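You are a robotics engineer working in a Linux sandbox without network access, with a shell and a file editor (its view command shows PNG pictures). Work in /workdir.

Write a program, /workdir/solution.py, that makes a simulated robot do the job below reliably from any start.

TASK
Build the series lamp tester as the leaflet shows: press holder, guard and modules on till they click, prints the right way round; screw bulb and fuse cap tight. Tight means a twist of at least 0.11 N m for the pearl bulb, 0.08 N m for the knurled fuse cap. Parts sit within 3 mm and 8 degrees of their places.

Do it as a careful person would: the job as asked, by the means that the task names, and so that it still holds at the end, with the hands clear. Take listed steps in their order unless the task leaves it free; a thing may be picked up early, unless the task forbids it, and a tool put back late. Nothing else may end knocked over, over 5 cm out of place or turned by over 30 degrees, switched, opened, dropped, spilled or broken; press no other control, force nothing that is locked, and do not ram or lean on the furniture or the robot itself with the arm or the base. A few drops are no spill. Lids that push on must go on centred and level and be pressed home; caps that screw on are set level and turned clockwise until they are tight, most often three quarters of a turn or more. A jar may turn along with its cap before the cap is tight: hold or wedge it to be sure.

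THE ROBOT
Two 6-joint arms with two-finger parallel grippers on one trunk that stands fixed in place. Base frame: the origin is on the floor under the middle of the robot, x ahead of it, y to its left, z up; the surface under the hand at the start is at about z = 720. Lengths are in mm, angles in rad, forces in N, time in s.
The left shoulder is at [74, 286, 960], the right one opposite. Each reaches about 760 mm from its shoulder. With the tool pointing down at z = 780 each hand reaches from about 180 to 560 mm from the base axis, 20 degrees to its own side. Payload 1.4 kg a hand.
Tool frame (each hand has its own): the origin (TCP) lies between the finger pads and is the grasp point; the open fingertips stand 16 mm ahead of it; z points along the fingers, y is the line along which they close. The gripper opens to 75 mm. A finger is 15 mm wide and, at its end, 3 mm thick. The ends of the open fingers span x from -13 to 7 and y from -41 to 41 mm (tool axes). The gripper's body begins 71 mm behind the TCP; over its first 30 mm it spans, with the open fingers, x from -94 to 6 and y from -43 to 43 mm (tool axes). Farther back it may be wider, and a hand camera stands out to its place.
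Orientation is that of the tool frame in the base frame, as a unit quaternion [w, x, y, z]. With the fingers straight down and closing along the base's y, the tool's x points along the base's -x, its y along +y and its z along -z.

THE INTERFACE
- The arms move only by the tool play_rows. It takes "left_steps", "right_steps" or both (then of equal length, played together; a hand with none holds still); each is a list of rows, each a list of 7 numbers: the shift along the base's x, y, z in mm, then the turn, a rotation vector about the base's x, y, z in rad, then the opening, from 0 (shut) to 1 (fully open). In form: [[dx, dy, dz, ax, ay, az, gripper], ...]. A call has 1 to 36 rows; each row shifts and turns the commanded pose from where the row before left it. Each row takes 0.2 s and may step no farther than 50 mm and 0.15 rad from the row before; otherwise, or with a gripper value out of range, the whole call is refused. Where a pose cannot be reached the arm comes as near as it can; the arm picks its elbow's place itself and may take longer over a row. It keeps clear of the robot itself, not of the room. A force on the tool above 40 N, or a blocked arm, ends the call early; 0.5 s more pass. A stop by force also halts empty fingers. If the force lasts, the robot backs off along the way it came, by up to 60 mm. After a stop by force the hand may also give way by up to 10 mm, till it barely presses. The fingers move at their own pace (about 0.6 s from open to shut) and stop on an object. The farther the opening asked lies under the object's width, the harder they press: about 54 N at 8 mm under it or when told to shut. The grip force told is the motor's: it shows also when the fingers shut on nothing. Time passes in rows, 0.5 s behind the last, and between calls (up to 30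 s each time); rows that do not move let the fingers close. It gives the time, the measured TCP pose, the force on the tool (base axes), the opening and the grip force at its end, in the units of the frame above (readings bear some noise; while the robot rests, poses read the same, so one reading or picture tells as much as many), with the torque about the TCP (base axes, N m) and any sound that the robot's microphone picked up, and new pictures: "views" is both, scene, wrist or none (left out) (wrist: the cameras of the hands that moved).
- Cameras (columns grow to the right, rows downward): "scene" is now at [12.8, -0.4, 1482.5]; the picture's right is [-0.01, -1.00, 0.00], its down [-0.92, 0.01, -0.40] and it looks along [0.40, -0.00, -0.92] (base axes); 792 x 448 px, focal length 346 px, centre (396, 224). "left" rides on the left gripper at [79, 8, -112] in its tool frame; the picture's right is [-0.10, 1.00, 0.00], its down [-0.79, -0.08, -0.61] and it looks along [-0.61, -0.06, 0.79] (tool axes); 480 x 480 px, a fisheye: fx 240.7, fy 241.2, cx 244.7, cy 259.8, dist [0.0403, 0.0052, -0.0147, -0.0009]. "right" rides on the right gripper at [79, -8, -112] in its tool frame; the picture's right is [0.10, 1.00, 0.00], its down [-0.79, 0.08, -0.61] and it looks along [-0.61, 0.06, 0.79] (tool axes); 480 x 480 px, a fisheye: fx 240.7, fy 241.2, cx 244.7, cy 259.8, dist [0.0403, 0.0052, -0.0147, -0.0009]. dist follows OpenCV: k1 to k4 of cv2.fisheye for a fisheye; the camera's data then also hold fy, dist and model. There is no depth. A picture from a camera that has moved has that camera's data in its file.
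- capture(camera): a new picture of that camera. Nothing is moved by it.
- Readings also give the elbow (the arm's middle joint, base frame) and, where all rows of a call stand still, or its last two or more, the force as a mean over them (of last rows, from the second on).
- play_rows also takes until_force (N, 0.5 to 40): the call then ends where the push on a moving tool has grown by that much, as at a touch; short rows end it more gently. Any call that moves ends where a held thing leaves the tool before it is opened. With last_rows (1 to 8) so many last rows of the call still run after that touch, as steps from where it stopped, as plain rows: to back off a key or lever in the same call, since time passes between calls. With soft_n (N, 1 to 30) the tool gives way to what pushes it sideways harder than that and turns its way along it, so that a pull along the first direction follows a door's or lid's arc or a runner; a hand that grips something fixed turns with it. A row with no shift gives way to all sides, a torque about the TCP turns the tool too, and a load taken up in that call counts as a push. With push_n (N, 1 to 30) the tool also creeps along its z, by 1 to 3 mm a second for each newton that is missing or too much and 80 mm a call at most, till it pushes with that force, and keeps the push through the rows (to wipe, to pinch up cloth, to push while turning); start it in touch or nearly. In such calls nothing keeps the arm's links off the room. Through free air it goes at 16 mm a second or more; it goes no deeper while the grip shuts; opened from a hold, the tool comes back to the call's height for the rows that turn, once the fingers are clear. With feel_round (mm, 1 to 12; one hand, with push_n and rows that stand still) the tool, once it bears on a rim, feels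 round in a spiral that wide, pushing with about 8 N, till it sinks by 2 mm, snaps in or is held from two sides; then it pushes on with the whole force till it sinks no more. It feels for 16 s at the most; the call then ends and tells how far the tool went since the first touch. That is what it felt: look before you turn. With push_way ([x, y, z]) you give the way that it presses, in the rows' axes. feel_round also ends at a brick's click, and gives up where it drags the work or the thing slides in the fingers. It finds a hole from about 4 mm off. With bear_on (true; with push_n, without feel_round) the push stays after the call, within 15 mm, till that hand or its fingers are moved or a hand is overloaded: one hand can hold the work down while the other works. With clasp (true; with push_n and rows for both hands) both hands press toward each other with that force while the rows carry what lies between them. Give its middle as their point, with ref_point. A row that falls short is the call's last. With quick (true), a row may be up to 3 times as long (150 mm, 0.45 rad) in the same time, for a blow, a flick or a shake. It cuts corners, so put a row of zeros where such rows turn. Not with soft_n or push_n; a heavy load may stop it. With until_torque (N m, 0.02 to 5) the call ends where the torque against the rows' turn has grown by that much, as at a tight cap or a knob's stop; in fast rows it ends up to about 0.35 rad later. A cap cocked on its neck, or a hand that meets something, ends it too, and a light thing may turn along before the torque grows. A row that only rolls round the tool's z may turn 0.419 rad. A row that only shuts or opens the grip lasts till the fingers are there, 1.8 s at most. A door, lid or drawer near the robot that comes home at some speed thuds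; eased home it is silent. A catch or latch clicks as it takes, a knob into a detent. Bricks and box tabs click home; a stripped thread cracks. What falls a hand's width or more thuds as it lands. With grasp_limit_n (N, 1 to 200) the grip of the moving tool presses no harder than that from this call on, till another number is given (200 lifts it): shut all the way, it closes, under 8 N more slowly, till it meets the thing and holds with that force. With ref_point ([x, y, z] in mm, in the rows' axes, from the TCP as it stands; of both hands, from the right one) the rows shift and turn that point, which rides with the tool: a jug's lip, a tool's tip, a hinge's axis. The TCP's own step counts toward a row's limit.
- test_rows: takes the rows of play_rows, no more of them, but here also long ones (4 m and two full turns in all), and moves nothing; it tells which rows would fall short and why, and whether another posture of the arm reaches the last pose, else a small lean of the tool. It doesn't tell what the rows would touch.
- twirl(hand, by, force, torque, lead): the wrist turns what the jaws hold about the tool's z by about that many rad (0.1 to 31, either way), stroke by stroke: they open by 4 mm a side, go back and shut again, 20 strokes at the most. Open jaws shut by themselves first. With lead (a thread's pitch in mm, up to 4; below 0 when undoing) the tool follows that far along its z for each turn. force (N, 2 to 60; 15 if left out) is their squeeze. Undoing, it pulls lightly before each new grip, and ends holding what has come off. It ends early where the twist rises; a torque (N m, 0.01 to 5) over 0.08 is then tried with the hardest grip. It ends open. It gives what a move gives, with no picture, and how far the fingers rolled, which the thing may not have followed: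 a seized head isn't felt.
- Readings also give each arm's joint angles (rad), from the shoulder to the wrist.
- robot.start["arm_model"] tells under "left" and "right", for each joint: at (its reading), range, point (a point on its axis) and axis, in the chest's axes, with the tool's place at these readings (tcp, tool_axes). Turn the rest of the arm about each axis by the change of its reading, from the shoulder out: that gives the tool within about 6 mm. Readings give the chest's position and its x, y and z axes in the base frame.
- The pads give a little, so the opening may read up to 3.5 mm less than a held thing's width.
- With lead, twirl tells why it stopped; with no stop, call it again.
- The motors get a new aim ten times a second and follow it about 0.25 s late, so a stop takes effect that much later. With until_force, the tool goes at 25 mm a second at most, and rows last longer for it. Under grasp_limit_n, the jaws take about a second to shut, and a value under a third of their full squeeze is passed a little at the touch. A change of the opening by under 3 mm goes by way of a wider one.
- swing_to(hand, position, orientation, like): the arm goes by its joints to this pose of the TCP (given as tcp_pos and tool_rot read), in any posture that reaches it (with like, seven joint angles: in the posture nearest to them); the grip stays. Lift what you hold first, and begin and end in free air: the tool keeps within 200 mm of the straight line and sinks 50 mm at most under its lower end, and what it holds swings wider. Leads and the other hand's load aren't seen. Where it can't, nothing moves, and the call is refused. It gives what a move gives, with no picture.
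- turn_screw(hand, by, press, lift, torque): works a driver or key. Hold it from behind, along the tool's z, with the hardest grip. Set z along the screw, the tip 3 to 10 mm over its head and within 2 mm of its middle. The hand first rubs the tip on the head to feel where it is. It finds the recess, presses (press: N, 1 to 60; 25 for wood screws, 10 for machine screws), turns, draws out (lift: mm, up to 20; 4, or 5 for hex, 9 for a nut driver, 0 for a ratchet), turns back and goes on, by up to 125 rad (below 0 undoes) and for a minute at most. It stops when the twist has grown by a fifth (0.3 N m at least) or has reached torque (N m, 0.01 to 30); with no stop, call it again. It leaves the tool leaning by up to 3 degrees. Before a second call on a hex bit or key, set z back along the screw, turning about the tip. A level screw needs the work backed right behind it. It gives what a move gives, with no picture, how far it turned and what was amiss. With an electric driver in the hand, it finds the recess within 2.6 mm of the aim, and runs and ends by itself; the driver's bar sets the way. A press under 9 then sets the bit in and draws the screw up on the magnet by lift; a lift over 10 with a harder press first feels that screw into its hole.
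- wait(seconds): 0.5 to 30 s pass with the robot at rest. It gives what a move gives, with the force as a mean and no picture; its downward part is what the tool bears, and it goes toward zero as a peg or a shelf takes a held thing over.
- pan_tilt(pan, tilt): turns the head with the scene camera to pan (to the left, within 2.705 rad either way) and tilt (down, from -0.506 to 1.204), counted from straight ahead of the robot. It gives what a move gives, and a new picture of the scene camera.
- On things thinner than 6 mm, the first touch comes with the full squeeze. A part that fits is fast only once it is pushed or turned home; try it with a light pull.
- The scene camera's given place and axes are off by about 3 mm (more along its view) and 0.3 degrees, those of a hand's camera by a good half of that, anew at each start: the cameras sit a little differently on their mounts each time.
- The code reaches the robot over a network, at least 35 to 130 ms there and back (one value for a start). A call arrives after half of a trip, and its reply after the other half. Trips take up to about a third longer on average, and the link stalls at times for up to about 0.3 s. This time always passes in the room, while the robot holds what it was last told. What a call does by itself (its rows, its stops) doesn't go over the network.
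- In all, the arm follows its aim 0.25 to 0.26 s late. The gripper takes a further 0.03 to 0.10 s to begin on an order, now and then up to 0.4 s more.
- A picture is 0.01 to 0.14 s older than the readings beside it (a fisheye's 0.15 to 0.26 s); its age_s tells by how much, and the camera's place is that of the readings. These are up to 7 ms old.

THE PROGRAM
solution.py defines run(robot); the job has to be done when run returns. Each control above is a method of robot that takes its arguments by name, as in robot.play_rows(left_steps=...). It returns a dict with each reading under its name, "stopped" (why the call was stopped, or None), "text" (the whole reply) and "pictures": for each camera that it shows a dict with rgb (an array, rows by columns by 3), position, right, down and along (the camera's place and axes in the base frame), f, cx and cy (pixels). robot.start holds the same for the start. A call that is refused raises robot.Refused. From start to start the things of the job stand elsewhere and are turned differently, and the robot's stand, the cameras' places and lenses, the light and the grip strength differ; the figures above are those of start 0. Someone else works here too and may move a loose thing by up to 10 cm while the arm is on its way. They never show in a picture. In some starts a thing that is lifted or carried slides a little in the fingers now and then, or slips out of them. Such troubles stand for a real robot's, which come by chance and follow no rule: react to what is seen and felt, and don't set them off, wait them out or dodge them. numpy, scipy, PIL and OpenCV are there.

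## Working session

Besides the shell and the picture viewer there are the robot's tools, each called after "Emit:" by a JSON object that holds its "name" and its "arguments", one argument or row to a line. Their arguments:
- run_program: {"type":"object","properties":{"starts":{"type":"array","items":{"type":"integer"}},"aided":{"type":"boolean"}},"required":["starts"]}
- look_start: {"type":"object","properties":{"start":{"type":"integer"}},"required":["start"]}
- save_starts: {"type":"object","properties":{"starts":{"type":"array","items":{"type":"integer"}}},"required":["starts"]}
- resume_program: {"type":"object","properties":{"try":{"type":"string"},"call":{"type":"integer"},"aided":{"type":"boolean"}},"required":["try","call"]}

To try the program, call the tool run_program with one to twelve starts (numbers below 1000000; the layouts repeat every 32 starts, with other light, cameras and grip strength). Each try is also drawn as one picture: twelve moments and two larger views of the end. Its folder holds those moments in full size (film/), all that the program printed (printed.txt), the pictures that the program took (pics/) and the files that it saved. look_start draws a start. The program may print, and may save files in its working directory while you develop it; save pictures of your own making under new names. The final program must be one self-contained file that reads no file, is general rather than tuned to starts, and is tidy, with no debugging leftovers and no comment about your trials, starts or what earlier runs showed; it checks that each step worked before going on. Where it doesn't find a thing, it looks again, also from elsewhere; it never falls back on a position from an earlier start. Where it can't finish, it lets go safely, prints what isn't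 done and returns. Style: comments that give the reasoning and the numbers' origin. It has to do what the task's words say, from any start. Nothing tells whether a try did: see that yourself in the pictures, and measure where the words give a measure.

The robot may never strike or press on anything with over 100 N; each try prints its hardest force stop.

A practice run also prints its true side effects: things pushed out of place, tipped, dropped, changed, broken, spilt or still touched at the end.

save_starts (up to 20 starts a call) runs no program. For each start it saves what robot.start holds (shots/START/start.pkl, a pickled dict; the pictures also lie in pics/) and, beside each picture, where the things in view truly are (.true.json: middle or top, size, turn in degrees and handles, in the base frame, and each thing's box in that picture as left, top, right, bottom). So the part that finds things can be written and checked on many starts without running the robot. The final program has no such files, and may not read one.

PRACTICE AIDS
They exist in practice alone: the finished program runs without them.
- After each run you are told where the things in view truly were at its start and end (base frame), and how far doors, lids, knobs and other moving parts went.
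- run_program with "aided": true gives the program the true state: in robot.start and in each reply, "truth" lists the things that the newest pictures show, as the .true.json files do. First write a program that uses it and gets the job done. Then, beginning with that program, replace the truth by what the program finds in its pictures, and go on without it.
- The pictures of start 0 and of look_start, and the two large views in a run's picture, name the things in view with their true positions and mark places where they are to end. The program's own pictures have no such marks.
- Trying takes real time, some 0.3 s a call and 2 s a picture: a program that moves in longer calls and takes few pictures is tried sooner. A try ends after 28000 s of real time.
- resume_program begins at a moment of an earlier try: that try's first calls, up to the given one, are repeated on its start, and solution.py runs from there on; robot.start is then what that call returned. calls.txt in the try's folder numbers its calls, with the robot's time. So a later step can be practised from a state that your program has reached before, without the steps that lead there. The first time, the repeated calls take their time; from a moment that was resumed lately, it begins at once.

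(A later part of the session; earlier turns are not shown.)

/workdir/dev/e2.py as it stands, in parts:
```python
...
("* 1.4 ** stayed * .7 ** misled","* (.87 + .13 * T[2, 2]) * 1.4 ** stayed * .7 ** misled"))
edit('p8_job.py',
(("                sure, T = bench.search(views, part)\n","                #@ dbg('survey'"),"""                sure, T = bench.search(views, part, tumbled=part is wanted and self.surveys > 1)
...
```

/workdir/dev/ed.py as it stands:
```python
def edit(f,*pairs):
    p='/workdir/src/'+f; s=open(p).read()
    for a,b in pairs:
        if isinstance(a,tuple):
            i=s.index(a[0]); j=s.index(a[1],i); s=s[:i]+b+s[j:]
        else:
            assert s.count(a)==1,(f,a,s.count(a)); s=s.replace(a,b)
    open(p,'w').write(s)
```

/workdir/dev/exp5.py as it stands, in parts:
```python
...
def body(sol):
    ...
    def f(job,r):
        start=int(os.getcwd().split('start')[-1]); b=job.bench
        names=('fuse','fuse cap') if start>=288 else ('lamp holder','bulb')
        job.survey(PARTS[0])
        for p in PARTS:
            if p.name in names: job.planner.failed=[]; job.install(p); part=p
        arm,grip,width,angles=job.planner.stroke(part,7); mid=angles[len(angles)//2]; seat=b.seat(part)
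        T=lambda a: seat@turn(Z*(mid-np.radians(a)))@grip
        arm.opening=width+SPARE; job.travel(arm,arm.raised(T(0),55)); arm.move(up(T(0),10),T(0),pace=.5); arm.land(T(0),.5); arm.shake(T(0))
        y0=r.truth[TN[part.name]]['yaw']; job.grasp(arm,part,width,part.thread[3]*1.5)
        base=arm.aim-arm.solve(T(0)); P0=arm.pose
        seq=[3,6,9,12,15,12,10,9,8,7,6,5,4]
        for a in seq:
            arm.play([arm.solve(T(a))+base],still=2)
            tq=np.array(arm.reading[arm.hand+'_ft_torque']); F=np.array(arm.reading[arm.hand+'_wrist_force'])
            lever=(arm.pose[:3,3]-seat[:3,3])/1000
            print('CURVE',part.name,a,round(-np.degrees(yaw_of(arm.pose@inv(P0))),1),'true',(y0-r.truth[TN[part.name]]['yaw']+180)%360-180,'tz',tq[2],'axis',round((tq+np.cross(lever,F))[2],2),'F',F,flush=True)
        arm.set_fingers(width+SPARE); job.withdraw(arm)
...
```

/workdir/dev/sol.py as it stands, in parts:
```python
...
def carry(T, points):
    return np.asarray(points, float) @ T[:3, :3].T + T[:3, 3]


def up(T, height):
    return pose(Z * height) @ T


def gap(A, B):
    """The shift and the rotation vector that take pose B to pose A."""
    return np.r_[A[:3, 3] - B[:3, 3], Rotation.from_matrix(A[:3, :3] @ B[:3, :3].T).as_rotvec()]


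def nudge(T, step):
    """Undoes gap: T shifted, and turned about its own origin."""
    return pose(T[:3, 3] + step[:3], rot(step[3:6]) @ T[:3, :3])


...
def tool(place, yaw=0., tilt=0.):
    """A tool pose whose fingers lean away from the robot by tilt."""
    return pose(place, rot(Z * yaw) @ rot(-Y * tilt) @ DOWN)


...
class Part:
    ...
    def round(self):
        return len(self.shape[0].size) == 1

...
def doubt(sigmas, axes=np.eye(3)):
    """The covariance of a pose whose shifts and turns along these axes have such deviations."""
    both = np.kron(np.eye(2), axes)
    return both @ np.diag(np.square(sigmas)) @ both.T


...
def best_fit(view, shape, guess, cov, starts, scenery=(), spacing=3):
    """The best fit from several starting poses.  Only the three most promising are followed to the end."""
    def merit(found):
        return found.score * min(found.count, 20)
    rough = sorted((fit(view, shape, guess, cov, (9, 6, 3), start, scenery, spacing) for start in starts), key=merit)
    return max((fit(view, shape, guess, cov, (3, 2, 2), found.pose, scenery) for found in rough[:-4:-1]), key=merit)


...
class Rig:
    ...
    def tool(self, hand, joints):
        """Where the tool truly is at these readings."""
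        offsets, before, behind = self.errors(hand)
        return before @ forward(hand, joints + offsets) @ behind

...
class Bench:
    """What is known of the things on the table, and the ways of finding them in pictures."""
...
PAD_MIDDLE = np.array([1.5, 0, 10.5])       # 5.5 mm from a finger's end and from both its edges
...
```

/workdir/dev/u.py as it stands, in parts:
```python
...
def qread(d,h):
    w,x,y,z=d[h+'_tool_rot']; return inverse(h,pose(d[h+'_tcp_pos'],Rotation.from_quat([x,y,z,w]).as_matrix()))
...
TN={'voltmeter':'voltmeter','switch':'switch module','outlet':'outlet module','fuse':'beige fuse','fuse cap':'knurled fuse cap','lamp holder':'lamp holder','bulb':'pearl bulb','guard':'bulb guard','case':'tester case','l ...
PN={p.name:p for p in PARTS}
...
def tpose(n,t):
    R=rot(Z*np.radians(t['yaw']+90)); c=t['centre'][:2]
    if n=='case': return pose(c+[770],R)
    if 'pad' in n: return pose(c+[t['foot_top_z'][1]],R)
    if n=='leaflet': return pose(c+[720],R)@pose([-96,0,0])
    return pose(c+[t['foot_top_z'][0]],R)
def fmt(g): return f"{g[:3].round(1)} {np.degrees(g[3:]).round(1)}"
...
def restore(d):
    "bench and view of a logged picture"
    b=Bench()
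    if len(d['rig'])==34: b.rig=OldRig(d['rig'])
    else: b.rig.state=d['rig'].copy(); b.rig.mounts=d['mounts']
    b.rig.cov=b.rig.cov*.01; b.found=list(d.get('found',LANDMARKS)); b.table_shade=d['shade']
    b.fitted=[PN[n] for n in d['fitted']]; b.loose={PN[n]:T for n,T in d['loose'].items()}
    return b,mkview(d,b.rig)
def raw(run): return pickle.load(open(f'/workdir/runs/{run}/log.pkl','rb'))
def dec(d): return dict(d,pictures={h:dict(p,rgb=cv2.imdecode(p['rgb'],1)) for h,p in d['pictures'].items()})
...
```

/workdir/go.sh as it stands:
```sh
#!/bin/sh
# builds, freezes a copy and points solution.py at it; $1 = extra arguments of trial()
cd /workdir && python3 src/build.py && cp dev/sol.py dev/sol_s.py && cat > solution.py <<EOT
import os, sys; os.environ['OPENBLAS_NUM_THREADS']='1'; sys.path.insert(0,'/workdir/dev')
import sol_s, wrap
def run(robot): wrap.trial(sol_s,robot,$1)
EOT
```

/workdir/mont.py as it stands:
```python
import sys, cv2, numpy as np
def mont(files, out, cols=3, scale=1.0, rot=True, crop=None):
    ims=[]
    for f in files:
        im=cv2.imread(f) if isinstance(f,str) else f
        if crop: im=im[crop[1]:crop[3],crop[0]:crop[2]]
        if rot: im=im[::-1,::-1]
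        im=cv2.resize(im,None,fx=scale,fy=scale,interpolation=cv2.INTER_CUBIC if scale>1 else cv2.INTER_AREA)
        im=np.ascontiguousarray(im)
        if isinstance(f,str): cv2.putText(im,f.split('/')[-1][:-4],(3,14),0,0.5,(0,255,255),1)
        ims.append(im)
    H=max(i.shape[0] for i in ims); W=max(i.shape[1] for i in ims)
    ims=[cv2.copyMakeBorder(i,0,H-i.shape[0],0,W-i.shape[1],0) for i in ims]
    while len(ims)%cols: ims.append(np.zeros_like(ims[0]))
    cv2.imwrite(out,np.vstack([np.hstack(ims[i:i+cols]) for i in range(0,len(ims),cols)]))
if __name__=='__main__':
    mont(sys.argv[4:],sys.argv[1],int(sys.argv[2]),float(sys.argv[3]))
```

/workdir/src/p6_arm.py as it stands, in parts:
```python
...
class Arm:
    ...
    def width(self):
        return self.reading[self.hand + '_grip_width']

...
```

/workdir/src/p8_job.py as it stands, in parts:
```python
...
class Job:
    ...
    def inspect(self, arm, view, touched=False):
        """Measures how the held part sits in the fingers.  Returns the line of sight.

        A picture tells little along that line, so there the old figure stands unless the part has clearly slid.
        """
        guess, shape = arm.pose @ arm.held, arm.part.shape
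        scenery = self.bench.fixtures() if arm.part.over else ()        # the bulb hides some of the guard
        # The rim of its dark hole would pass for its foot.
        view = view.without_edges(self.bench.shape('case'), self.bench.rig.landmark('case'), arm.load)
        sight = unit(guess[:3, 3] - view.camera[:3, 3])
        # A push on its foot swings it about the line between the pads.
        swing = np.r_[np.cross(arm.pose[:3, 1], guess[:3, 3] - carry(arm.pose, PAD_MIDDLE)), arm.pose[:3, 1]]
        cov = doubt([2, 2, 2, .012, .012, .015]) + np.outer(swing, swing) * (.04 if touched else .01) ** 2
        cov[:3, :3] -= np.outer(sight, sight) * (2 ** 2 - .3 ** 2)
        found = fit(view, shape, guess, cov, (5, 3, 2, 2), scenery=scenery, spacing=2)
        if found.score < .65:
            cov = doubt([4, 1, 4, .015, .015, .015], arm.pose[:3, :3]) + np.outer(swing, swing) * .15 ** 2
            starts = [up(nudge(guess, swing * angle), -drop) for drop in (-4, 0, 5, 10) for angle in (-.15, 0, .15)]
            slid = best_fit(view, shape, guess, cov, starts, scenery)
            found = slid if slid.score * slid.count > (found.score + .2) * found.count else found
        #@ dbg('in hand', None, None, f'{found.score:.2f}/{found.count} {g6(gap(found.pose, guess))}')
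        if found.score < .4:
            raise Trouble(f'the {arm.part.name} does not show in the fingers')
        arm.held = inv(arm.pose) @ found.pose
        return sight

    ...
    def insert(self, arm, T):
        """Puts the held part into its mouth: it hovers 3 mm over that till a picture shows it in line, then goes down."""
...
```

View /workdir/dev/z1.png

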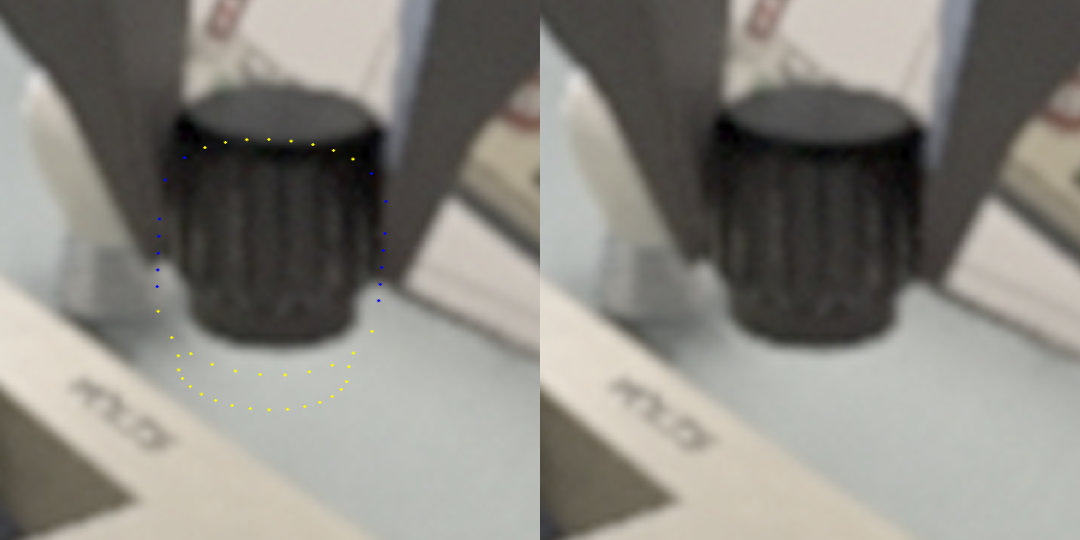

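```bash
cd /workdir/dev; export OPENBLAS_NUM_THREADS=1; cat > z8.py <<'E'
from u import *
run=sys.argv[1]; log=raw(run); n=sys.argv[2].replace('_',' ')
for i in range(int(sys.argv[3]),int(sys.argv[4])):
    d=log[i]; h=d['hand']
    b=Bench(); b.rig.state=d['rig'].copy(); b.rig.mounts=d['mounts']
    T=b.rig.tool(h,qread(d,h))
    print(i,d['tag'],d['time_s'],T[:3,3].round(1),T[:3,2].round(2),d[h+'_grip_width'],d[h+'_wrist_force'],[ (t['tilt'],t['centre'],t['foot_top_z']) for t in d.get('truth') or [] if t['name']==TN[n]])
E
python3 z8.py 030_start315 fuse_cap 42 55; cat ../src/p6_arm.py
```

```text
42 approach 97.5 [ 661.9 -140.9  796.4] [ 0.43  0.42 -0.8 ] 74.8 [-3.9, -1.3, -0.2] [(0, [664.0, -136.0, 731.0], [720.0, 741.0])]
43 approach 98.3 [ 662.  -140.8  796.4] [ 0.43  0.42 -0.8 ] 74.8 [-5.1, -1.0, 0.1] [(0, [664.0, -136.0, 731.0], [720.0, 741.0])]
44 fetch 99.9 [ 662.  -139.   799.1] [ 0.43  0.42 -0.8 ] 35.4 [4.7, -0.5, -1.2] [(0, [664.0, -136.0, 731.0], [720.0, 741.0])]
45 fetch 101.5 [ 658.  -138.6  743.6] [ 0.4   0.42 -0.81] 35.4 [-1.3, -0.7, 1.0] [(0, [664.0, -136.0, 731.0], [720.0, 741.0])]
46 fetch 102.2 [ 658.  -138.5  743.5] [ 0.4   0.42 -0.81] 35.4 [-1.6, -0.8, 0.0] [(0, [664.0, -136.0, 731.0], [720.0, 741.0])]
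47 fetch 105.3 [ 659.2 -139.2  742.5] [ 0.41  0.42 -0.81] 35.4 [4.2, 1.2, -0.6] [(0, [664.0, -136.0, 731.0], [720.0, 741.0])]
48 fetch 108.2 [ 660.1 -138.9  750.5] [ 0.41  0.42 -0.81] 35.4 [1.2, 1.2, -0.4] [(0, [664.0, -136.0, 731.0], [720.0, 741.0])]
49 fetch 111.2 [ 661.3 -138.6  749.6] [ 0.42  0.42 -0.81] 35.4 [-4.3, -0.8, 0.2] [(0, [664.0, -136.0, 731.0], [720.0, 741.0])]
50 fetch 114.2 [ 661.6 -137.9  746.1] [ 0.42  0.42 -0.8 ] 35.4 [7.3, 1.3, -0.5] [(0, [664.0, -136.0, 731.0], [720.0, 741.0])]
51 fetch 115.3 [ 659.8 -138.8  744.7] [ 0.41  0.42 -0.81] 20.5 [-2.8, -0.9, 0.1] [(0, [663.0, -134.0, 734.0], [724.0, 745.0])]
52 fetch 116.3 [ 659.2 -139.2  757.5] [ 0.41  0.42 -0.81] 20.5 [4.3, 1.1, -1.2] [(0, [662.0, -135.0, 746.0], [736.0, 757.0])]
53 insert 119.7 [ 543.9 -188.9  838.9] [ 0.42  0.42 -0.81] 20.5 [2.8, 0.1, 0.3] [(1, [548.0, -183.0, 829.0], [818.0, 840.0])]
54 insert 120.5 [ 543.9 -189.   838.9] [ 0.42  0.42 -0.81] 20.5 [3.3, -0.5, 0.3] [(1, [548.0, -183.0, 829.0], [818.0, 840.0])]
# ---------------------------------------------------------------------------------- the arms

OPEN = 75.
# Measured on the arms, joint by joint: the stiffness (N m a rad), and a dying shake that is just
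# wide enough to break the joint's friction.
STIFFNESS = np.array([80, 80, 80, 10, 10, 10.])
SHAKE = np.outer([1.5, 1.5, -1.3, -1.3, 1.1, 1.1, -.9, -.9, .7, .7, 0], [4.9, 14, -7, 7, 7, 7]) / 1000


def lag(hand, joints):
    """How far each moving joint was measured to trail its aim.  The shoulder's friction grows with the reach."""
    reach = np.hypot(*(forward(hand, joints)[:3, 3] - shoulder(hand))[:2])
    return np.array([4, 5.5 + reach / 45, 9.5, 8.5, 8, 7]) / 1000


def room(joints):
    """How far the joints stay from their limits; negative where they are beyond them or NaN."""
    return np.nan_to_num(np.minimum(joints - JOINT_LOW, JOINT_HIGH - joints).min(-1), nan=-1)


class Arm:
    """One arm: its readings, and moves that make up for its soft and sticking joints."""

    def __init__(self, robot, hand, rig):
        self.robot, self.hand, self.rig = robot, hand, rig
        self.reading = robot.start
        self.start_afresh()
        self.opening = OPEN
        self.part = self.held = None        # the part in the fingers, and its pose in the tool's frame
        self.gripped = 0.                   # how wide that part read when it was taken
        self.clicked = False
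        self.set_fingers(OPEN)
        rig.mounts[hand] = fit_mount(self.look(), OPEN)

    @property
    def joints(self):
        w, x, y, z = self.reading[self.hand + '_tool_rot']
        return inverse(self.hand, pose(self.reading[self.hand + '_tcp_pos'], Rotation.from_quat([x, y, z, w]).as_matrix()))

    @property
    def width(self):
        return self.reading[self.hand + '_grip_width']

    @property
    def twist(self):
        """The torque against a clockwise turn about the upright."""
        return self.reading[self.hand + '_ft_torque'][2]

    @property
    def pose(self):
        return self.pose_at(self.joints)

    @property
    def load(self):
        """The held part's shape, where it is now."""
        return placed(self.part.shape, self.pose @ self.held) if self.part else []

    def start_afresh(self):
        self.aim = self.joints              # where the joints would stand without friction
        self.adrift = np.ones(6, bool)      # the joints whose aim is only a guess

    def pose_at(self, joints):
        return self.rig.tool(self.hand, joints)

    def solve(self, T):
        return self.rig.solve(self.hand, T)

    def raised(self, T, height):
        """T lifted straight up, and leant outward about its origin if it would be out of reach."""
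        outward = unit((T[:3, 3] - shoulder(self.hand)) * [1, 1, 0])
        leant = np.array([nudge(T, np.r_[Z * height, np.cross(outward, Z) * tilt]) for tilt in np.arange(0, .7, .02)])
        return leant[np.minimum(room(self.solve(leant)), .15).argmax()]

    def play(self, path, still=1, views='none', **options):
        """Aims the joints along the path.  Returns whether the robot played it to its end."""
        steps = []
        for joints in path:
            step = gap(forward(self.hand, joints), forward(self.hand, self.aim))
            count = int(max(np.linalg.norm(step[:3]) / 45, np.linalg.norm(step[3:]) / .14)) + 1     # a row's limits
            steps += [step / count] * count
            self.aim = joints
        rows = [[*map(float, step), float(min(1, self.opening / OPEN))] for step in steps + [np.zeros(6)] * still]
        for first in range(0, len(rows), 36):
            options[self.hand + '_steps'] = rows[first:first + 36]
            try:
                self.reading = self.robot.play_rows(views=views, **options)
            except self.robot.Refused as refusal:
                self.start_afresh()
                raise Trouble(f'a move was refused ({refusal})') from refusal
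            self.clicked |= any(line.startswith('heard') and 'snap' in line for line in self.reading['text'].split('\n'))
            stopped = self.reading['stopped']
            if stopped:                     # the robot now aims at the pose it has
                self.start_afresh()
            if self.part and ('left the tool' in (stopped or '') or self.width < self.gripped - 3.5):
                name, self.part = self.part.name, None
                raise Trouble(f'the {name} slipped out of the fingers')
            if stopped:
                return False
        return True

    def line(self, start, T, pace=1.):
        """Joints, row by row, that take the tool straight from those at start to pose T."""
        end = self.solve(T)
        if room(end) < -.02:
            raise Trouble('a pose is out of reach')
        A = forward(self.hand, start)
        step = gap(forward(self.hand, end), A)
        count = int(max(np.linalg.norm(step[:3]) / 30, np.linalg.norm(step[3:]) / .1, abs(end - start).max() / .12) / pace) + 1
        shares = np.arange(1, count + 1) / count
        blend = start + np.outer(shares, end - start)
        straight = inverse(self.hand, np.array([pose(A[:3, 3] + share * step[:3], forward(self.hand, joints)[:3, :3])
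                                                for share, joints in zip(shares, blend)]))
        return straight if room(straight).min() > -.02 else blend

    def follow(self, path, free=True, **options):
        """Takes the joints along the path, each aimed ahead by its lag.  free: nothing is touched."""
        start, trail = self.joints, lag(self.hand, path[-1])
        lead, aims = self.aim - start, []
        for joints, step in zip(path, np.diff(np.vstack([start, path]), axis=0)):
            lead = lead + np.minimum(abs(step) / .003, 1) * (trail * np.sign(step) - lead)
            aims.append(joints + lead)
        done = self.play(aims, **options)
        if done and free:
            if not alike(self.pose, self.pose_at(path[-1]), 35, .15):
                self.start_afresh()
                return False
            # A joint that has moved trails by its lag; what it missed beyond that is sag.
            moved = (abs(self.joints - start) > .012) & (abs(lead) > .9 * trail)
            self.aim = self.aim + moved * np.where(self.adrift, 1, .4) * (self.joints - path[-1])
            self.adrift &= ~moved
        return done

    def move(self, *poses, pace=1., free=True):
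        path = [self.joints]
        for T in poses:
            path += list(self.line(path[-1], T, pace))
        if not self.follow(path[1:], free) and free:
            raise Trouble(f'the {self.hand} arm did not get there ({self.reading["stopped"] or "it fell short"})')

    def bearing(self, joints, force):
        """The aim that makes the arm at these joints bear straight down with this force.

        Just aiming the tool lower would also push it sideways, as the wrist is softer than the rest.
        """
        return joints - jacobian(self.hand, joints + self.rig.errors(self.hand)[0])[2] / 1000 * force / STIFFNESS

    def shake(self, T, force=0):
        return self.play(self.bearing(self.solve(T), force) + SHAKE)

    def land(self, T, within):
        """Comes to rest close to T.  A sticking joint can't make small steps, but settles near its aim when shaken."""
        if not alike(T, self.pose, 8, .03):
            self.move(T, pace=.7)
        foot, sag = self.held if self.part else pose(), np.zeros(6)
        for _ in range(4):
            if alike(T @ foot, self.pose @ foot, (within, within, 1.8), .012):
                return
            if self.shake(T):
                missed = np.where(self.adrift, 1, .5) * (self.joints - self.aim)
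                self.aim, sag, self.adrift = self.aim + missed, sag + missed, np.zeros(6, bool)
        if not alike(T, self.pose, 4, .03):         # so it was not sag, but something in its way
            self.aim, self.adrift = self.aim - sag, np.ones(6, bool)

    def push(self, force):
        return self.play(np.linspace(self.aim, self.bearing(self.joints, force), 5)[1:], still=2)

    def set_fingers(self, opening, **options):
        self.part, self.opening = None, opening
        self.play([], still=2, **options)

    def look(self):
        """A picture with the arm at rest; one taken on the move would be older than the readings."""
        for _ in range(4):
            before = self.joints
            self.play([], views='wrist')
            if abs(self.joints - before).max() < .004:
                break
        opening = max(self.width, 14)       # or the fingers' masks would cover the thin fuse
        return View(self.reading['pictures'][self.hand], self.hand, self.joints, opening, self.rig)
```

```bash
cd /workdir/dev; export OPENBLAS_NUM_THREADS=1; cat y7.py; cat > z9.py <<'E'
from u import *
run=sys.argv[1]; log=raw(run)
for a in sys.argv[2:]:
    i=int(a); d=dec(log[i]); b,view=restore(d); h=d['hand']; n,held=d['held'][h]; P=PN[n]; A=b.rig.tool(h,qread(d,h)); guess=A@held
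    shape=P.shape; scenery=()
    swing = np.r_[np.cross(A[:3, 1], guess[:3, 3] - carry(A, PAD_MIDDLE)), A[:3, 1]]
    cov = doubt([4, 1, 4, .015, .015, .015], A[:3, :3]) + np.outer(swing, swing) * .15 ** 2
    starts = [up(nudge(guess, swing * angle), -drop) for drop in (-4, 0, 5, 10) for angle in (-.15, 0, .15)]
    slid = best_fit(view, shape, guess, cov, starts, scenery)
    print(slid.score,slid.count,fmt(gap(slid.pose,guess)))
E
python3 z9.py 030_start315 54
```

```text
"in-hand replay over whole insert sequences: held pose evolves by inspect(); prints per sequence the final change and scores"
from u import *
import sol
from multiprocessing import Pool
cv2.setNumThreads(1)
class FA:
    def __init__(s,b,d,part,held): s.part=part; s.held=held; s.hand=d['hand']; s.pose=b.rig.tool(s.hand,qread(d,s.hand))
    load=property(lambda s: placed(s.part.shape,s.pose@s.held))
def seqs(run):
    L=raw(run); out=[]; cur=None
    for i,d in enumerate(L):
        h=d['hand']
        if not d.get('held'): cur=None; continue
        if d['tag']=='insert' and h in d['pictures'] and h in d['held'] and i+1<len(L) and not L[i+1]['pictures']:
            if cur is None: cur=[]; out.append(cur)
            cur.append((i,dict(d,rig=L[i+1]['rig']),L[i-1]['tag']=='go_in'))
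    return out
def one(run):
    rows=[]
    for seq in seqs(run):
        name,held=seq[0][1]['held'][seq[0][1]['hand']]
        if ONLY and name not in ONLY: continue
        o=[]; first=None; worst=0; errs=[]
        for i,d,touched in seq:
            b,v=restore(dec(d)); job=Job.__new__(Job); job.bench=b; a=FA(b,d,PN[name],held); sc=[]
            sol.dbg=lambda *k: sc.append(k[3].split(' ')[0])
            try: job.inspect(a,v,touched)
            except Trouble: o.append('X'); continue
            held=a.held; first=held if first is None else first
            ang=np.degrees(np.linalg.norm(gap(held,first)[3:])); worst=max(worst,ang); o.append(f"{'*'*touched}{sc[0][1:4]}:{ang:.0f}")
            tr={t['name']:t for t in d['truth']}; t=tr.get(TN[name])
            if t: errs.append(np.degrees(np.arccos(min(1,(a.pose@held)[2,2])))-t['tilt'])
        rows.append((name,run,seq[0][0],worst,np.abs(errs).max() if errs else 0,o))
    return rows
ONLY=[a for a in sys.argv[1:] if a in PN]
if __name__=='__main__':
    runs=[p.split('/')[-1] for a in sys.argv[1:] if a not in PN for p in sorted(glob.glob(f'/workdir/runs/{a}*'))]
    R=sum(Pool(2).map(one,runs,1),[])
    for n in PN:
        r=[x for x in R if x[0]==n]
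        if r: print(n,len(r),'worst change',np.sort([x[3] for x in r])[::-1].round(1)[:12],'tilt err',np.sort([x[4] for x in r])[::-1].round(1)[:12])
    for x in R:
        if x[4]>3: print(*x[:3],*x[5][:24])
0.7741935483870968 31 [2.  1.5 5.4] [ 1.3 -1.3  0. ]
```

```bash
cd /workdir; export OPENBLAS_NUM_THREADS=1; cp -r src dev/src_030; python3 - <<'E'
import sys; sys.path.insert(0,'/workdir/dev')
from ed import edit
edit('p8_job.py',("""            found = slid if slid.score * slid.count > (found.score + .2) * found.count else found
""","""            if slid.score * slid.count > (found.score + .2) * found.count or slid.score > found.score + .35:
                found = slid
"""))
E
./go.sh ""; cd dev; timeout 550 python3 y7.py 030 027
```

```text
voltmeter 8 worst change [0.6 0.5 0.4 0.4 0.4 0.2 0.2 0.2] tilt err [1.4 0.8 0.8 0.7 0.7 0.4 0.4 0.3]
switch 8 worst change [1.7 1.  0.8 0.7 0.5 0.5 0.2 0.2] tilt err [2.6 1.9 1.8 1.8 1.8 1.5 1.4 0.7]
outlet 8 worst change [1.  0.7 0.6 0.5 0.5 0.4 0.3 0.3] tilt err [0.9 0.8 0.7 0.6 0.6 0.5 0.3 0.3]
fuse 14 worst change [0. 0. 0. 0. 0. 0. 0. 0. 0. 0. 0. 0.] tilt err [0.9 0.9 0.8 0.7 0.7 0.7 0.7 0.6 0.6 0.6 0.6 0.4]
fuse cap 13 worst change [9.7 0.5 0.3 0.3 0.2 0.2 0.2 0.1 0.1 0.1 0.1 0. ] tilt err [9.5 0.8 0.8 0.7 0.7 0.7 0.6 0.5 0.5 0.5 0.4 0.2]
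lamp holder 10 worst change [0.7 0.5 0.4 0.3 0.2 0.2 0.2 0.2 0.2 0.1] tilt err [1.9 1.8 1.8 1.7 0.9 0.8 0.8 0.8 0.7 0.6]
bulb 10 worst change [1.6 1.1 0.9 0.6 0.5 0.5 0.3 0.1 0.1 0.1] tilt err [2.9 2.9 1.7 1.4 1.1 0.8 0.8 0.8 0.8 0.5]
guard 9 worst change [2.1 0.4 0.2 0.1 0.1 0.1 0.1 0.1 0. ] tilt err [1.  0.8 0.6 0.5 0.5 0.4 0.3 0.3 0.3]
fuse cap 027_start286 147 .96:0 .86:10
```

```bash
cd /workdir/dev; export OPENBLAS_NUM_THREADS=1; grep -E "^(14[3-9]|15[0-9]) " ../runs/027_start286/dbg.txt; python3 z8.py 027_start286 fuse_cap 145 156
```

```text
143 t304 at fuse cap 0.92/59 moved [-0.7  0.3 -0.4] [-0.1 -0.  -0. ] arm off [ 0.1 -1.   0.9] [ 0.1 -0.2 -0. ] | err [-1.1 -1.1 -0.5] yaw -111 tilt 0/0
144 t305 width  right 20.8 tilt 0 
145 t306 to  True [ 498. -138.  774.] [0. 0. 1.] 
147 t310 in hand  0.96/25 [0.3 0.7 0.3] [0.3 0.1 0. ] 
147 t310 offset fuse cap [ 2.8 -1.5 41. ] [ 0.7  0.1 -0.2] | true [ 3. -1. 41.] yaw 155 tilt 1
152 t321 in hand  0.50/20 [ 0.3  0.1 -0. ] [ 0.1 -0.   0. ] 
152 t321 offset fuse cap [-1.5  0.3 16.8] [-0.   0.2  0.2] | true [-2.  1. 17.] yaw 155 tilt 0
153 t323 went  [0.8 0.7 7.3] [ 0.3 -0.3  0.2] 
153 t323 went  [0.8 0.7 7.3] [ 0.3 -0.3  0.2] 
153 t323 went  [0.8 0.7 7.3] [ 0.3 -0.3  0.2] 
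154 t324 went  [ 0.6 -0.1  4. ] [-0.  -0.2 -0. ] 
155 t327 went  [ 0.1 -0.1  4.1] [ 0.1 -0.   0.5] 
159 t332 check fuse cap 0.85/27 merit 0.67 [0.  0.1 3.8] [-0.  0. -0.] | true [0. 0. 5.] yaw 154 tilt 0
145 fetch 305.7 [ 346.9 -209.3  753.4] [-0.01 -0.01 -1.  ] 20.8 [0.8, 0.7, -1.4] [(0, [349.0, -208.0, 740.0], [729.0, 751.0])]
146 insert 308.9 [ 498.9 -138.1  839.3] [ 0.01  0.01 -1.  ] 20.8 [-3.2, -1.9, -0.5] [(1, [501.0, -140.0, 826.0], [815.0, 837.0])]
147 insert 309.6 [ 498.9 -138.1  839.3] [ 0.01  0.01 -1.  ] 20.8 [-3.8, -1.5, -0.5] [(1, [501.0, -139.0, 826.0], [815.0, 837.0])]
148 insert 311.4 [ 496.5 -137.8  816. ] [ 0.01  0.   -1.  ] 20.8 [-3.3, -2.0, 0.6] [(1, [498.0, -139.0, 803.0], [792.0, 813.0])]
149 insert 314.4 [ 495.1 -138.1  817. ] [ 0.01 -0.   -1.  ] 20.8 [0.3, -0.1, -0.9] [(0, [496.0, -138.0, 803.0], [792.0, 814.0])]
150 insert 317.4 [ 497.2 -137.   820.5] [ 0.01 -0.   -1.  ] 20.8 [-0.3, 0.4, -0.4] [(1, [498.0, -137.0, 807.0], [796.0, 818.0])]
151 insert 320.4 [ 495.5 -137.7  815.6] [ 0. -0. -1.] 20.8 [0.0, 0.0, -0.3] [(0, [496.0, -137.0, 801.0], [791.0, 812.0])]
152 insert 321.1 [ 495.5 -137.7  815.6] [ 0. -0. -1.] 20.8 [0.2, -0.5, 0.9] [(0, [496.0, -137.0, 801.0], [791.0, 812.0])]
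153 go_in 323.2 [ 497.5 -137.3  806.1] [ 0.01  0.   -1.  ] 20.8 [-1.2, -0.2, 1.1] [(1, [498.0, -136.0, 793.0], [782.0, 804.0])]
154 go_in 324.2 [ 497.4 -138.1  802.7] [ 0.01 -0.01 -1.  ] 20.8 [0.7, -1.2, 2.7] [(0, [498.0, -138.0, 789.0], [778.0, 800.0])]
155 go_in 327.2 [ 496.9 -138.1  802.8] [ 0.01 -0.   -1.  ] 20.8 [-1.8, -1.7, 0.9] [(0, [498.0, -138.0, 789.0], [779.0, 800.0])]
```

```bash
cd /workdir; export OPENBLAS_NUM_THREADS=1; python3 - <<'E'
import sys; sys.path.insert(0,'/workdir/dev')
from ed import edit
edit('p8_job.py',("or slid.score > found.score + .35:","or found.score < .4 < slid.score - .25:"))
E
./go.sh ""; cd dev; timeout 550 python3 y7.py 030_start315 027_start286 "fuse cap"; cat ../solution.py
```

```text
fuse cap 1 worst change [0.1] tilt err [0.3]
import os, sys; os.environ['OPENBLAS_NUM_THREADS']='1'; sys.path.insert(0,'/workdir/dev')
import sol_s, wrap
def run(robot): wrap.trial(sol_s,robot,)
```

Emit:
{"name": "run_program", "arguments": {
  "starts": [315,309,297,299,288,301,302,307],
  "aided": true
}}

```text
start 315: the program ran to its end; ended at 871 s after 363 calls; force stops 0; side effects: none; picture: runs/031_start315/film.png
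truly, at the start (base frame, mm): beige fuse middle [464.0, -280.0, 739.0], turned -96.0 degrees; voltmeter middle [367.0, -241.0, 737.0], turned 5.0 degrees; switch module middle [566.0, -296.0, 754.0], turned -96.0 degrees; outlet module middle [467.0, -371.0, 751.0], turned -96.0 degrees; knurled fuse cap middle [664.0, -136.0, 731.0], turned 113.0 degrees; lamp holder middle [411.0, 315.0, 773.0], turned -106.0 degrees; pearl bulb middle [645.0, -11.0, 757.0], turned 63.0 degrees; bulb guard middle [486.0, 251.0, 794.0], turned -106.0 degrees; module pad middle [516.0, -336.0, 728.0], turned -96.0 degrees; lamp parts pad middle [443.0, 264.0, 732.0], turned -106.0 degrees; tester case middle [515.0, -100.0, 750.0], turned -90.0 degrees
truly, at the end (base frame, mm): voltmeter middle [545.0, -122.0, 765.0], turned -90.0 degrees; switch module middle [482.0, -98.0, 766.0], turned -90.0 degrees; outlet module middle [481.0, -166.0, 764.0], turned -90.0 degrees; knurled fuse cap middle [547.0, -188.0, 785.0], turned 137.0 degrees; lamp holder middle [527.0, -32.0, 781.0], turned -75.0 degrees; pearl bulb middle [527.0, -32.0, 823.0], turned -131.0 degrees; bulb guard middle [527.0, -32.0, 826.0], turned -76.0 degrees; lamp parts pad middle [443.0, 264.0, 732.0], turned -106.0 degrees; module pad middle [516.0, -336.0, 728.0], turned -96.0 degrees; tester case middle [515.0, -100.0, 750.0], turned -90.0 degrees
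fitted 8

start 309: the program ran to its end; ended at 747 s after 307 calls; force stops 0; side effects: none; picture: runs/031_start309/film.png
truly, at the start (base frame, mm): beige fuse middle [389.0, -119.0, 739.0], turned -97.0 degrees; voltmeter middle [620.0, -6.0, 737.0], turned -63.0 degrees; switch module middle [490.0, -136.0, 754.0], turned -97.0 degrees; outlet module middle [391.0, -209.0, 751.0], turned -97.0 degrees; knurled fuse cap middle [369.0, 123.0, 731.0], turned 10.0 degrees; lamp holder middle [335.0, 460.0, 773.0], turned -63.0 degrees; pearl bulb middle [453.0, 274.0, 757.0], turned -115.0 degrees; bulb guard middle [433.0, 465.0, 794.0], turned -63.0 degrees; lamp parts pad middle [393.0, 445.0, 732.0], turned -63.0 degrees; module pad middle [440.0, -175.0, 728.0], turned -97.0 degrees; tester case middle [465.0, 50.0, 750.0], turned -90.0 degrees
truly, at the end (base frame, mm): voltmeter middle [495.0, 28.0, 765.0], turned -90.0 degrees; switch module middle [432.0, 52.0, 766.0], turned -90.0 degrees; outlet module middle [432.0, -16.0, 764.0], turned -90.0 degrees; knurled fuse cap middle [499.0, -38.0, 785.0], turned -18.0 degrees; lamp holder middle [477.0, 118.0, 781.0], turned -18.0 degrees; pearl bulb middle [477.0, 118.0, 823.0], turned -114.0 degrees; bulb guard middle [477.0, 118.0, 826.0], turned -63.0 degrees; lamp parts pad middle [393.0, 445.0, 732.0], turned -63.0 degrees; module pad middle [440.0, -175.0, 728.0], turned -97.0 degrees; tester case middle [465.0, 50.0, 750.0], turned -90.0 degrees
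fitted 8

start 297: the program ran to its end; ended at 836 s after 339 calls; force stops 0; side effects: none; picture: runs/031_start297/film.png
truly, at the start (base frame, mm): voltmeter middle [659.0, -484.0, 753.0], turned -100.0 degrees; switch module middle [669.0, -404.0, 754.0], turned -100.0 degrees; outlet module middle [565.0, -472.0, 751.0], turned -100.0 degrees; knurled fuse cap middle [465.0, -342.0, 731.0], turned -28.0 degrees; lamp holder middle [464.0, 194.0, 773.0], turned -78.0 degrees; pearl bulb middle [382.0, -142.0, 757.0], turned 79.0 degrees; bulb guard middle [561.0, 174.0, 794.0], turned -78.0 degrees; module pad middle [616.0, -440.0, 728.0], turned -100.0 degrees; lamp parts pad middle [517.0, 165.0, 732.0], turned -78.0 degrees; tester case middle [615.0, -200.0, 750.0], turned -90.0 degrees
truly, at the end (base frame, mm): voltmeter middle [645.0, -222.0, 765.0], turned -90.0 degrees; switch module middle [582.0, -198.0, 766.0], turned -90.0 degrees; outlet module middle [582.0, -266.0, 763.0], turned -90.0 degrees; knurled fuse cap middle [648.0, -288.0, 785.0], turned 32.0 degrees; lamp holder middle [627.0, -132.0, 781.0], turned -153.0 degrees; pearl bulb middle [627.0, -132.0, 823.0], turned -41.0 degrees; bulb guard middle [627.0, -132.0, 826.0], turned -78.0 degrees; module pad middle [615.0, -440.0, 728.0], turned -100.0 degrees; lamp parts pad middle [517.0, 165.0, 732.0], turned -78.0 degrees; tester case middle [615.0, -200.0, 750.0], turned -90.0 degrees
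fitted 8

start 299: the program ran to its end; ended at 1217 s after 455 calls; force stops 0; side effects: none; picture: runs/031_start299/film.png
truly, at the start (base frame, mm): voltmeter middle [414.0, -238.0, 737.0], turned 18.0 degrees; switch module middle [600.0, -184.0, 754.0], turned -90.0 degrees; outlet module middle [510.0, -270.0, 751.0], turned -90.0 degrees; knurled fuse cap middle [458.0, 55.0, 731.0], turned -134.0 degrees; lamp holder middle [531.0, 386.0, 773.0], turned -91.0 degrees; pearl bulb middle [424.0, 352.0, 757.0], turned -167.0 degrees; bulb guard middle [621.0, 345.0, 794.0], turned -91.0 degrees; tester case middle [565.0, 0.0, 750.0], turned -90.0 degrees; module pad middle [555.0, -230.0, 728.0], turned -90.0 degrees; lamp parts pad middle [576.0, 345.0, 732.0], turned -91.0 degrees
truly, at the end (base frame, mm): voltmeter middle [595.0, -22.0, 765.0], turned -90.0 degrees; switch module middle [532.0, 2.0, 766.0], turned -90.0 degrees; outlet module middle [532.0, -66.0, 764.0], turned -91.0 degrees; knurled fuse cap middle [598.0, -88.0, 785.0], turned -134.0 degrees; lamp holder middle [577.0, 68.0, 781.0], turned -145.0 degrees; pearl bulb middle [577.0, 68.0, 823.0], turned 28.0 degrees; bulb guard middle [577.0, 68.0, 826.0], turned -170.0 degrees; lamp parts pad middle [576.0, 345.0, 732.0], turned -91.0 degrees; module pad middle [555.0, -230.0, 728.0], turned -90.0 degrees
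fitted 8

start 288: the program ran to its end; ended at 906 s after 362 calls; force stops 0; side effects: none; picture: runs/031_start288/film.png
truly, at the start (base frame, mm): beige fuse middle [469.0, -203.0, 739.0], turned -93.0 degrees; voltmeter middle [668.0, -50.0, 737.0], turned 41.0 degrees; switch module middle [572.0, -214.0, 754.0], turned -93.0 degrees; outlet module middle [478.0, -294.0, 751.0], turned -93.0 degrees; knurled fuse cap middle [437.0, -143.0, 731.0], turned 81.0 degrees; lamp holder middle [423.0, 413.0, 773.0], turned -97.0 degrees; pearl bulb middle [459.0, 196.0, 757.0], turned -4.0 degrees; bulb guard middle [508.0, 363.0, 794.0], turned -97.0 degrees; lamp parts pad middle [463.0, 368.0, 732.0], turned -97.0 degrees; module pad middle [525.0, -256.0, 728.0], turned -93.0 degrees; tester case middle [515.0, 0.0, 750.0], turned -90.0 degrees
truly, at the end (base frame, mm): voltmeter middle [545.0, -22.0, 765.0], turned -90.0 degrees; switch module middle [482.0, 2.0, 766.0], turned -90.0 degrees; outlet module middle [482.0, -66.0, 764.0], turned 90.0 degrees; knurled fuse cap middle [548.0, -88.0, 785.0], turned 4.0 degrees; lamp holder middle [527.0, 68.0, 781.0], turned -80.0 degrees; pearl bulb middle [527.0, 68.0, 823.0], turned 116.0 degrees; bulb guard middle [527.0, 68.0, 826.0], turned 174.0 degrees; lamp parts pad middle [463.0, 368.0, 732.0], turned -97.0 degrees; module pad middle [524.0, -256.0, 728.0], turned -93.0 degrees
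fitted 8

start 301: the program ran to its end; ended at 809 s after 340 calls; force stops 0; side effects: none; picture: runs/031_start301/film.png
truly, at the start (base frame, mm): beige fuse middle [471.0, -276.0, 739.0], turned -96.0 degrees; voltmeter middle [643.0, -130.0, 737.0], turned 93.0 degrees; switch module middle [573.0, -291.0, 754.0], turned -96.0 degrees; outlet module middle [475.0, -367.0, 751.0], turned -96.0 degrees; knurled fuse cap middle [378.0, -248.0, 731.0], turned -19.0 degrees; lamp holder middle [477.0, 253.0, 773.0], turned -73.0 degrees; pearl bulb middle [645.0, -47.0, 757.0], turned -175.0 degrees; bulb guard middle [574.0, 242.0, 794.0], turned -73.0 degrees; module pad middle [524.0, -331.0, 728.0], turned -96.0 degrees; tester case middle [515.0, -100.0, 750.0], turned -90.0 degrees; lamp parts pad middle [531.0, 228.0, 732.0], turned -73.0 degrees
truly, at the end (base frame, mm): voltmeter middle [545.0, -122.0, 765.0], turned -90.0 degrees; switch module middle [482.0, -98.0, 766.0], turned -90.0 degrees; outlet module middle [482.0, -166.0, 764.0], turned -90.0 degrees; knurled fuse cap middle [548.0, -188.0, 785.0], turned -65.0 degrees; lamp holder middle [527.0, -32.0, 781.0], turned -43.0 degrees; pearl bulb middle [527.0, -32.0, 823.0], turned 5.0 degrees; bulb guard middle [527.0, -32.0, 826.0], turned -45.0 degrees; module pad middle [524.0, -331.0, 728.0], turned -96.0 degrees; lamp parts pad middle [531.0, 228.0, 732.0], turned -73.0 degrees; tester case middle [515.0, -100.0, 750.0], turned -90.0 degrees
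fitted 8

start 302: the program ran to its end; ended at 604 s after 167 calls; force stops 0; side effects: none; picture: runs/031_start302/film.png
truly, at the start (base frame, mm): beige fuse middle [385.0, -183.0, 739.0], turned -93.0 degrees; voltmeter middle [327.0, -81.0, 737.0], turned 69.0 degrees; switch module middle [487.0, -193.0, 754.0], turned -93.0 degrees; outlet module middle [393.0, -273.0, 751.0], turned -93.0 degrees; lamp holder middle [324.0, 439.0, 773.0], turned -94.0 degrees; pearl bulb middle [340.0, 210.0, 757.0], turned 160.0 degrees; bulb guard middle [411.0, 393.0, 794.0], turned -94.0 degrees; module pad middle [440.0, -236.0, 728.0], turned -93.0 degrees; tester case middle [465.0, 0.0, 750.0], turned -90.0 degrees; lamp parts pad middle [366.0, 396.0, 732.0], turned -94.0 degrees; lamp tester leaflet middle [758.0, 59.0, 853.0], turned -98.0 degrees
truly, at the end (base frame, mm): beige fuse middle [385.0, -183.0, 739.0], turned -93.0 degrees; voltmeter middle [283.0, -4.0, 737.0], turned 70.0 degrees; switch module middle [487.0, -193.0, 754.0], turned -93.0 degrees; outlet module middle [393.0, -273.0, 751.0], turned -93.0 degrees; knurled fuse cap middle [578.0, 36.0, 731.0], turned 86.0 degrees; lamp holder middle [324.0, 439.0, 773.0], turned -94.0 degrees; pearl bulb middle [340.0, 210.0, 757.0], turned 160.0 degrees; bulb guard middle [411.0, 393.0, 794.0], turned -94.0 degrees; lamp parts pad middle [366.0, 396.0, 732.0], turned -94.0 degrees; module pad middle [440.0, -236.0, 728.0], turned -93.0 degrees
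fitted 0

start 307: the program ran to its end; ended at 15869 s after 5132 calls; force stops 0; side effects: none; picture: runs/031_start307/film.png
truly, at the start (base frame, mm): voltmeter middle [317.0, -114.0, 737.0], turned 81.0 degrees; switch module middle [533.0, -177.0, 754.0], turned -112.0 degrees; outlet module middle [418.0, -222.0, 751.0], turned -112.0 degrees; knurled fuse cap middle [570.0, 98.0, 731.0], turned 36.0 degrees; lamp holder middle [410.0, 457.0, 773.0], turned -84.0 degrees; pearl bulb middle [436.0, 284.0, 757.0], turned -120.0 degrees; bulb guard middle [503.0, 426.0, 794.0], turned -84.0 degrees; module pad middle [475.0, -202.0, 728.0], turned -112.0 degrees; tester case middle [465.0, 50.0, 750.0], turned -90.0 degrees
truly, at the end (base frame, mm): voltmeter middle [495.0, 28.0, 765.0], turned -90.0 degrees; switch module middle [433.0, 52.0, 766.0], turned -91.0 degrees; outlet module middle [432.0, -16.0, 763.0], turned -90.0 degrees; knurled fuse cap middle [498.0, -38.0, 785.0], turned 35.0 degrees; lamp holder middle [478.0, 118.0, 781.0], turned 6.0 degrees; pearl bulb middle [479.0, 118.0, 823.0], turned 28.0 degrees; bulb guard middle [503.0, 426.0, 794.0], turned -84.0 degrees; lamp parts pad middle [458.0, 421.0, 732.0], turned -84.0 degrees; module pad middle [474.0, -202.0, 728.0], turned -112.0 degrees; tester case middle [466.0, 50.0, 750.0], turned -90.0 degrees
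fitted 6
```

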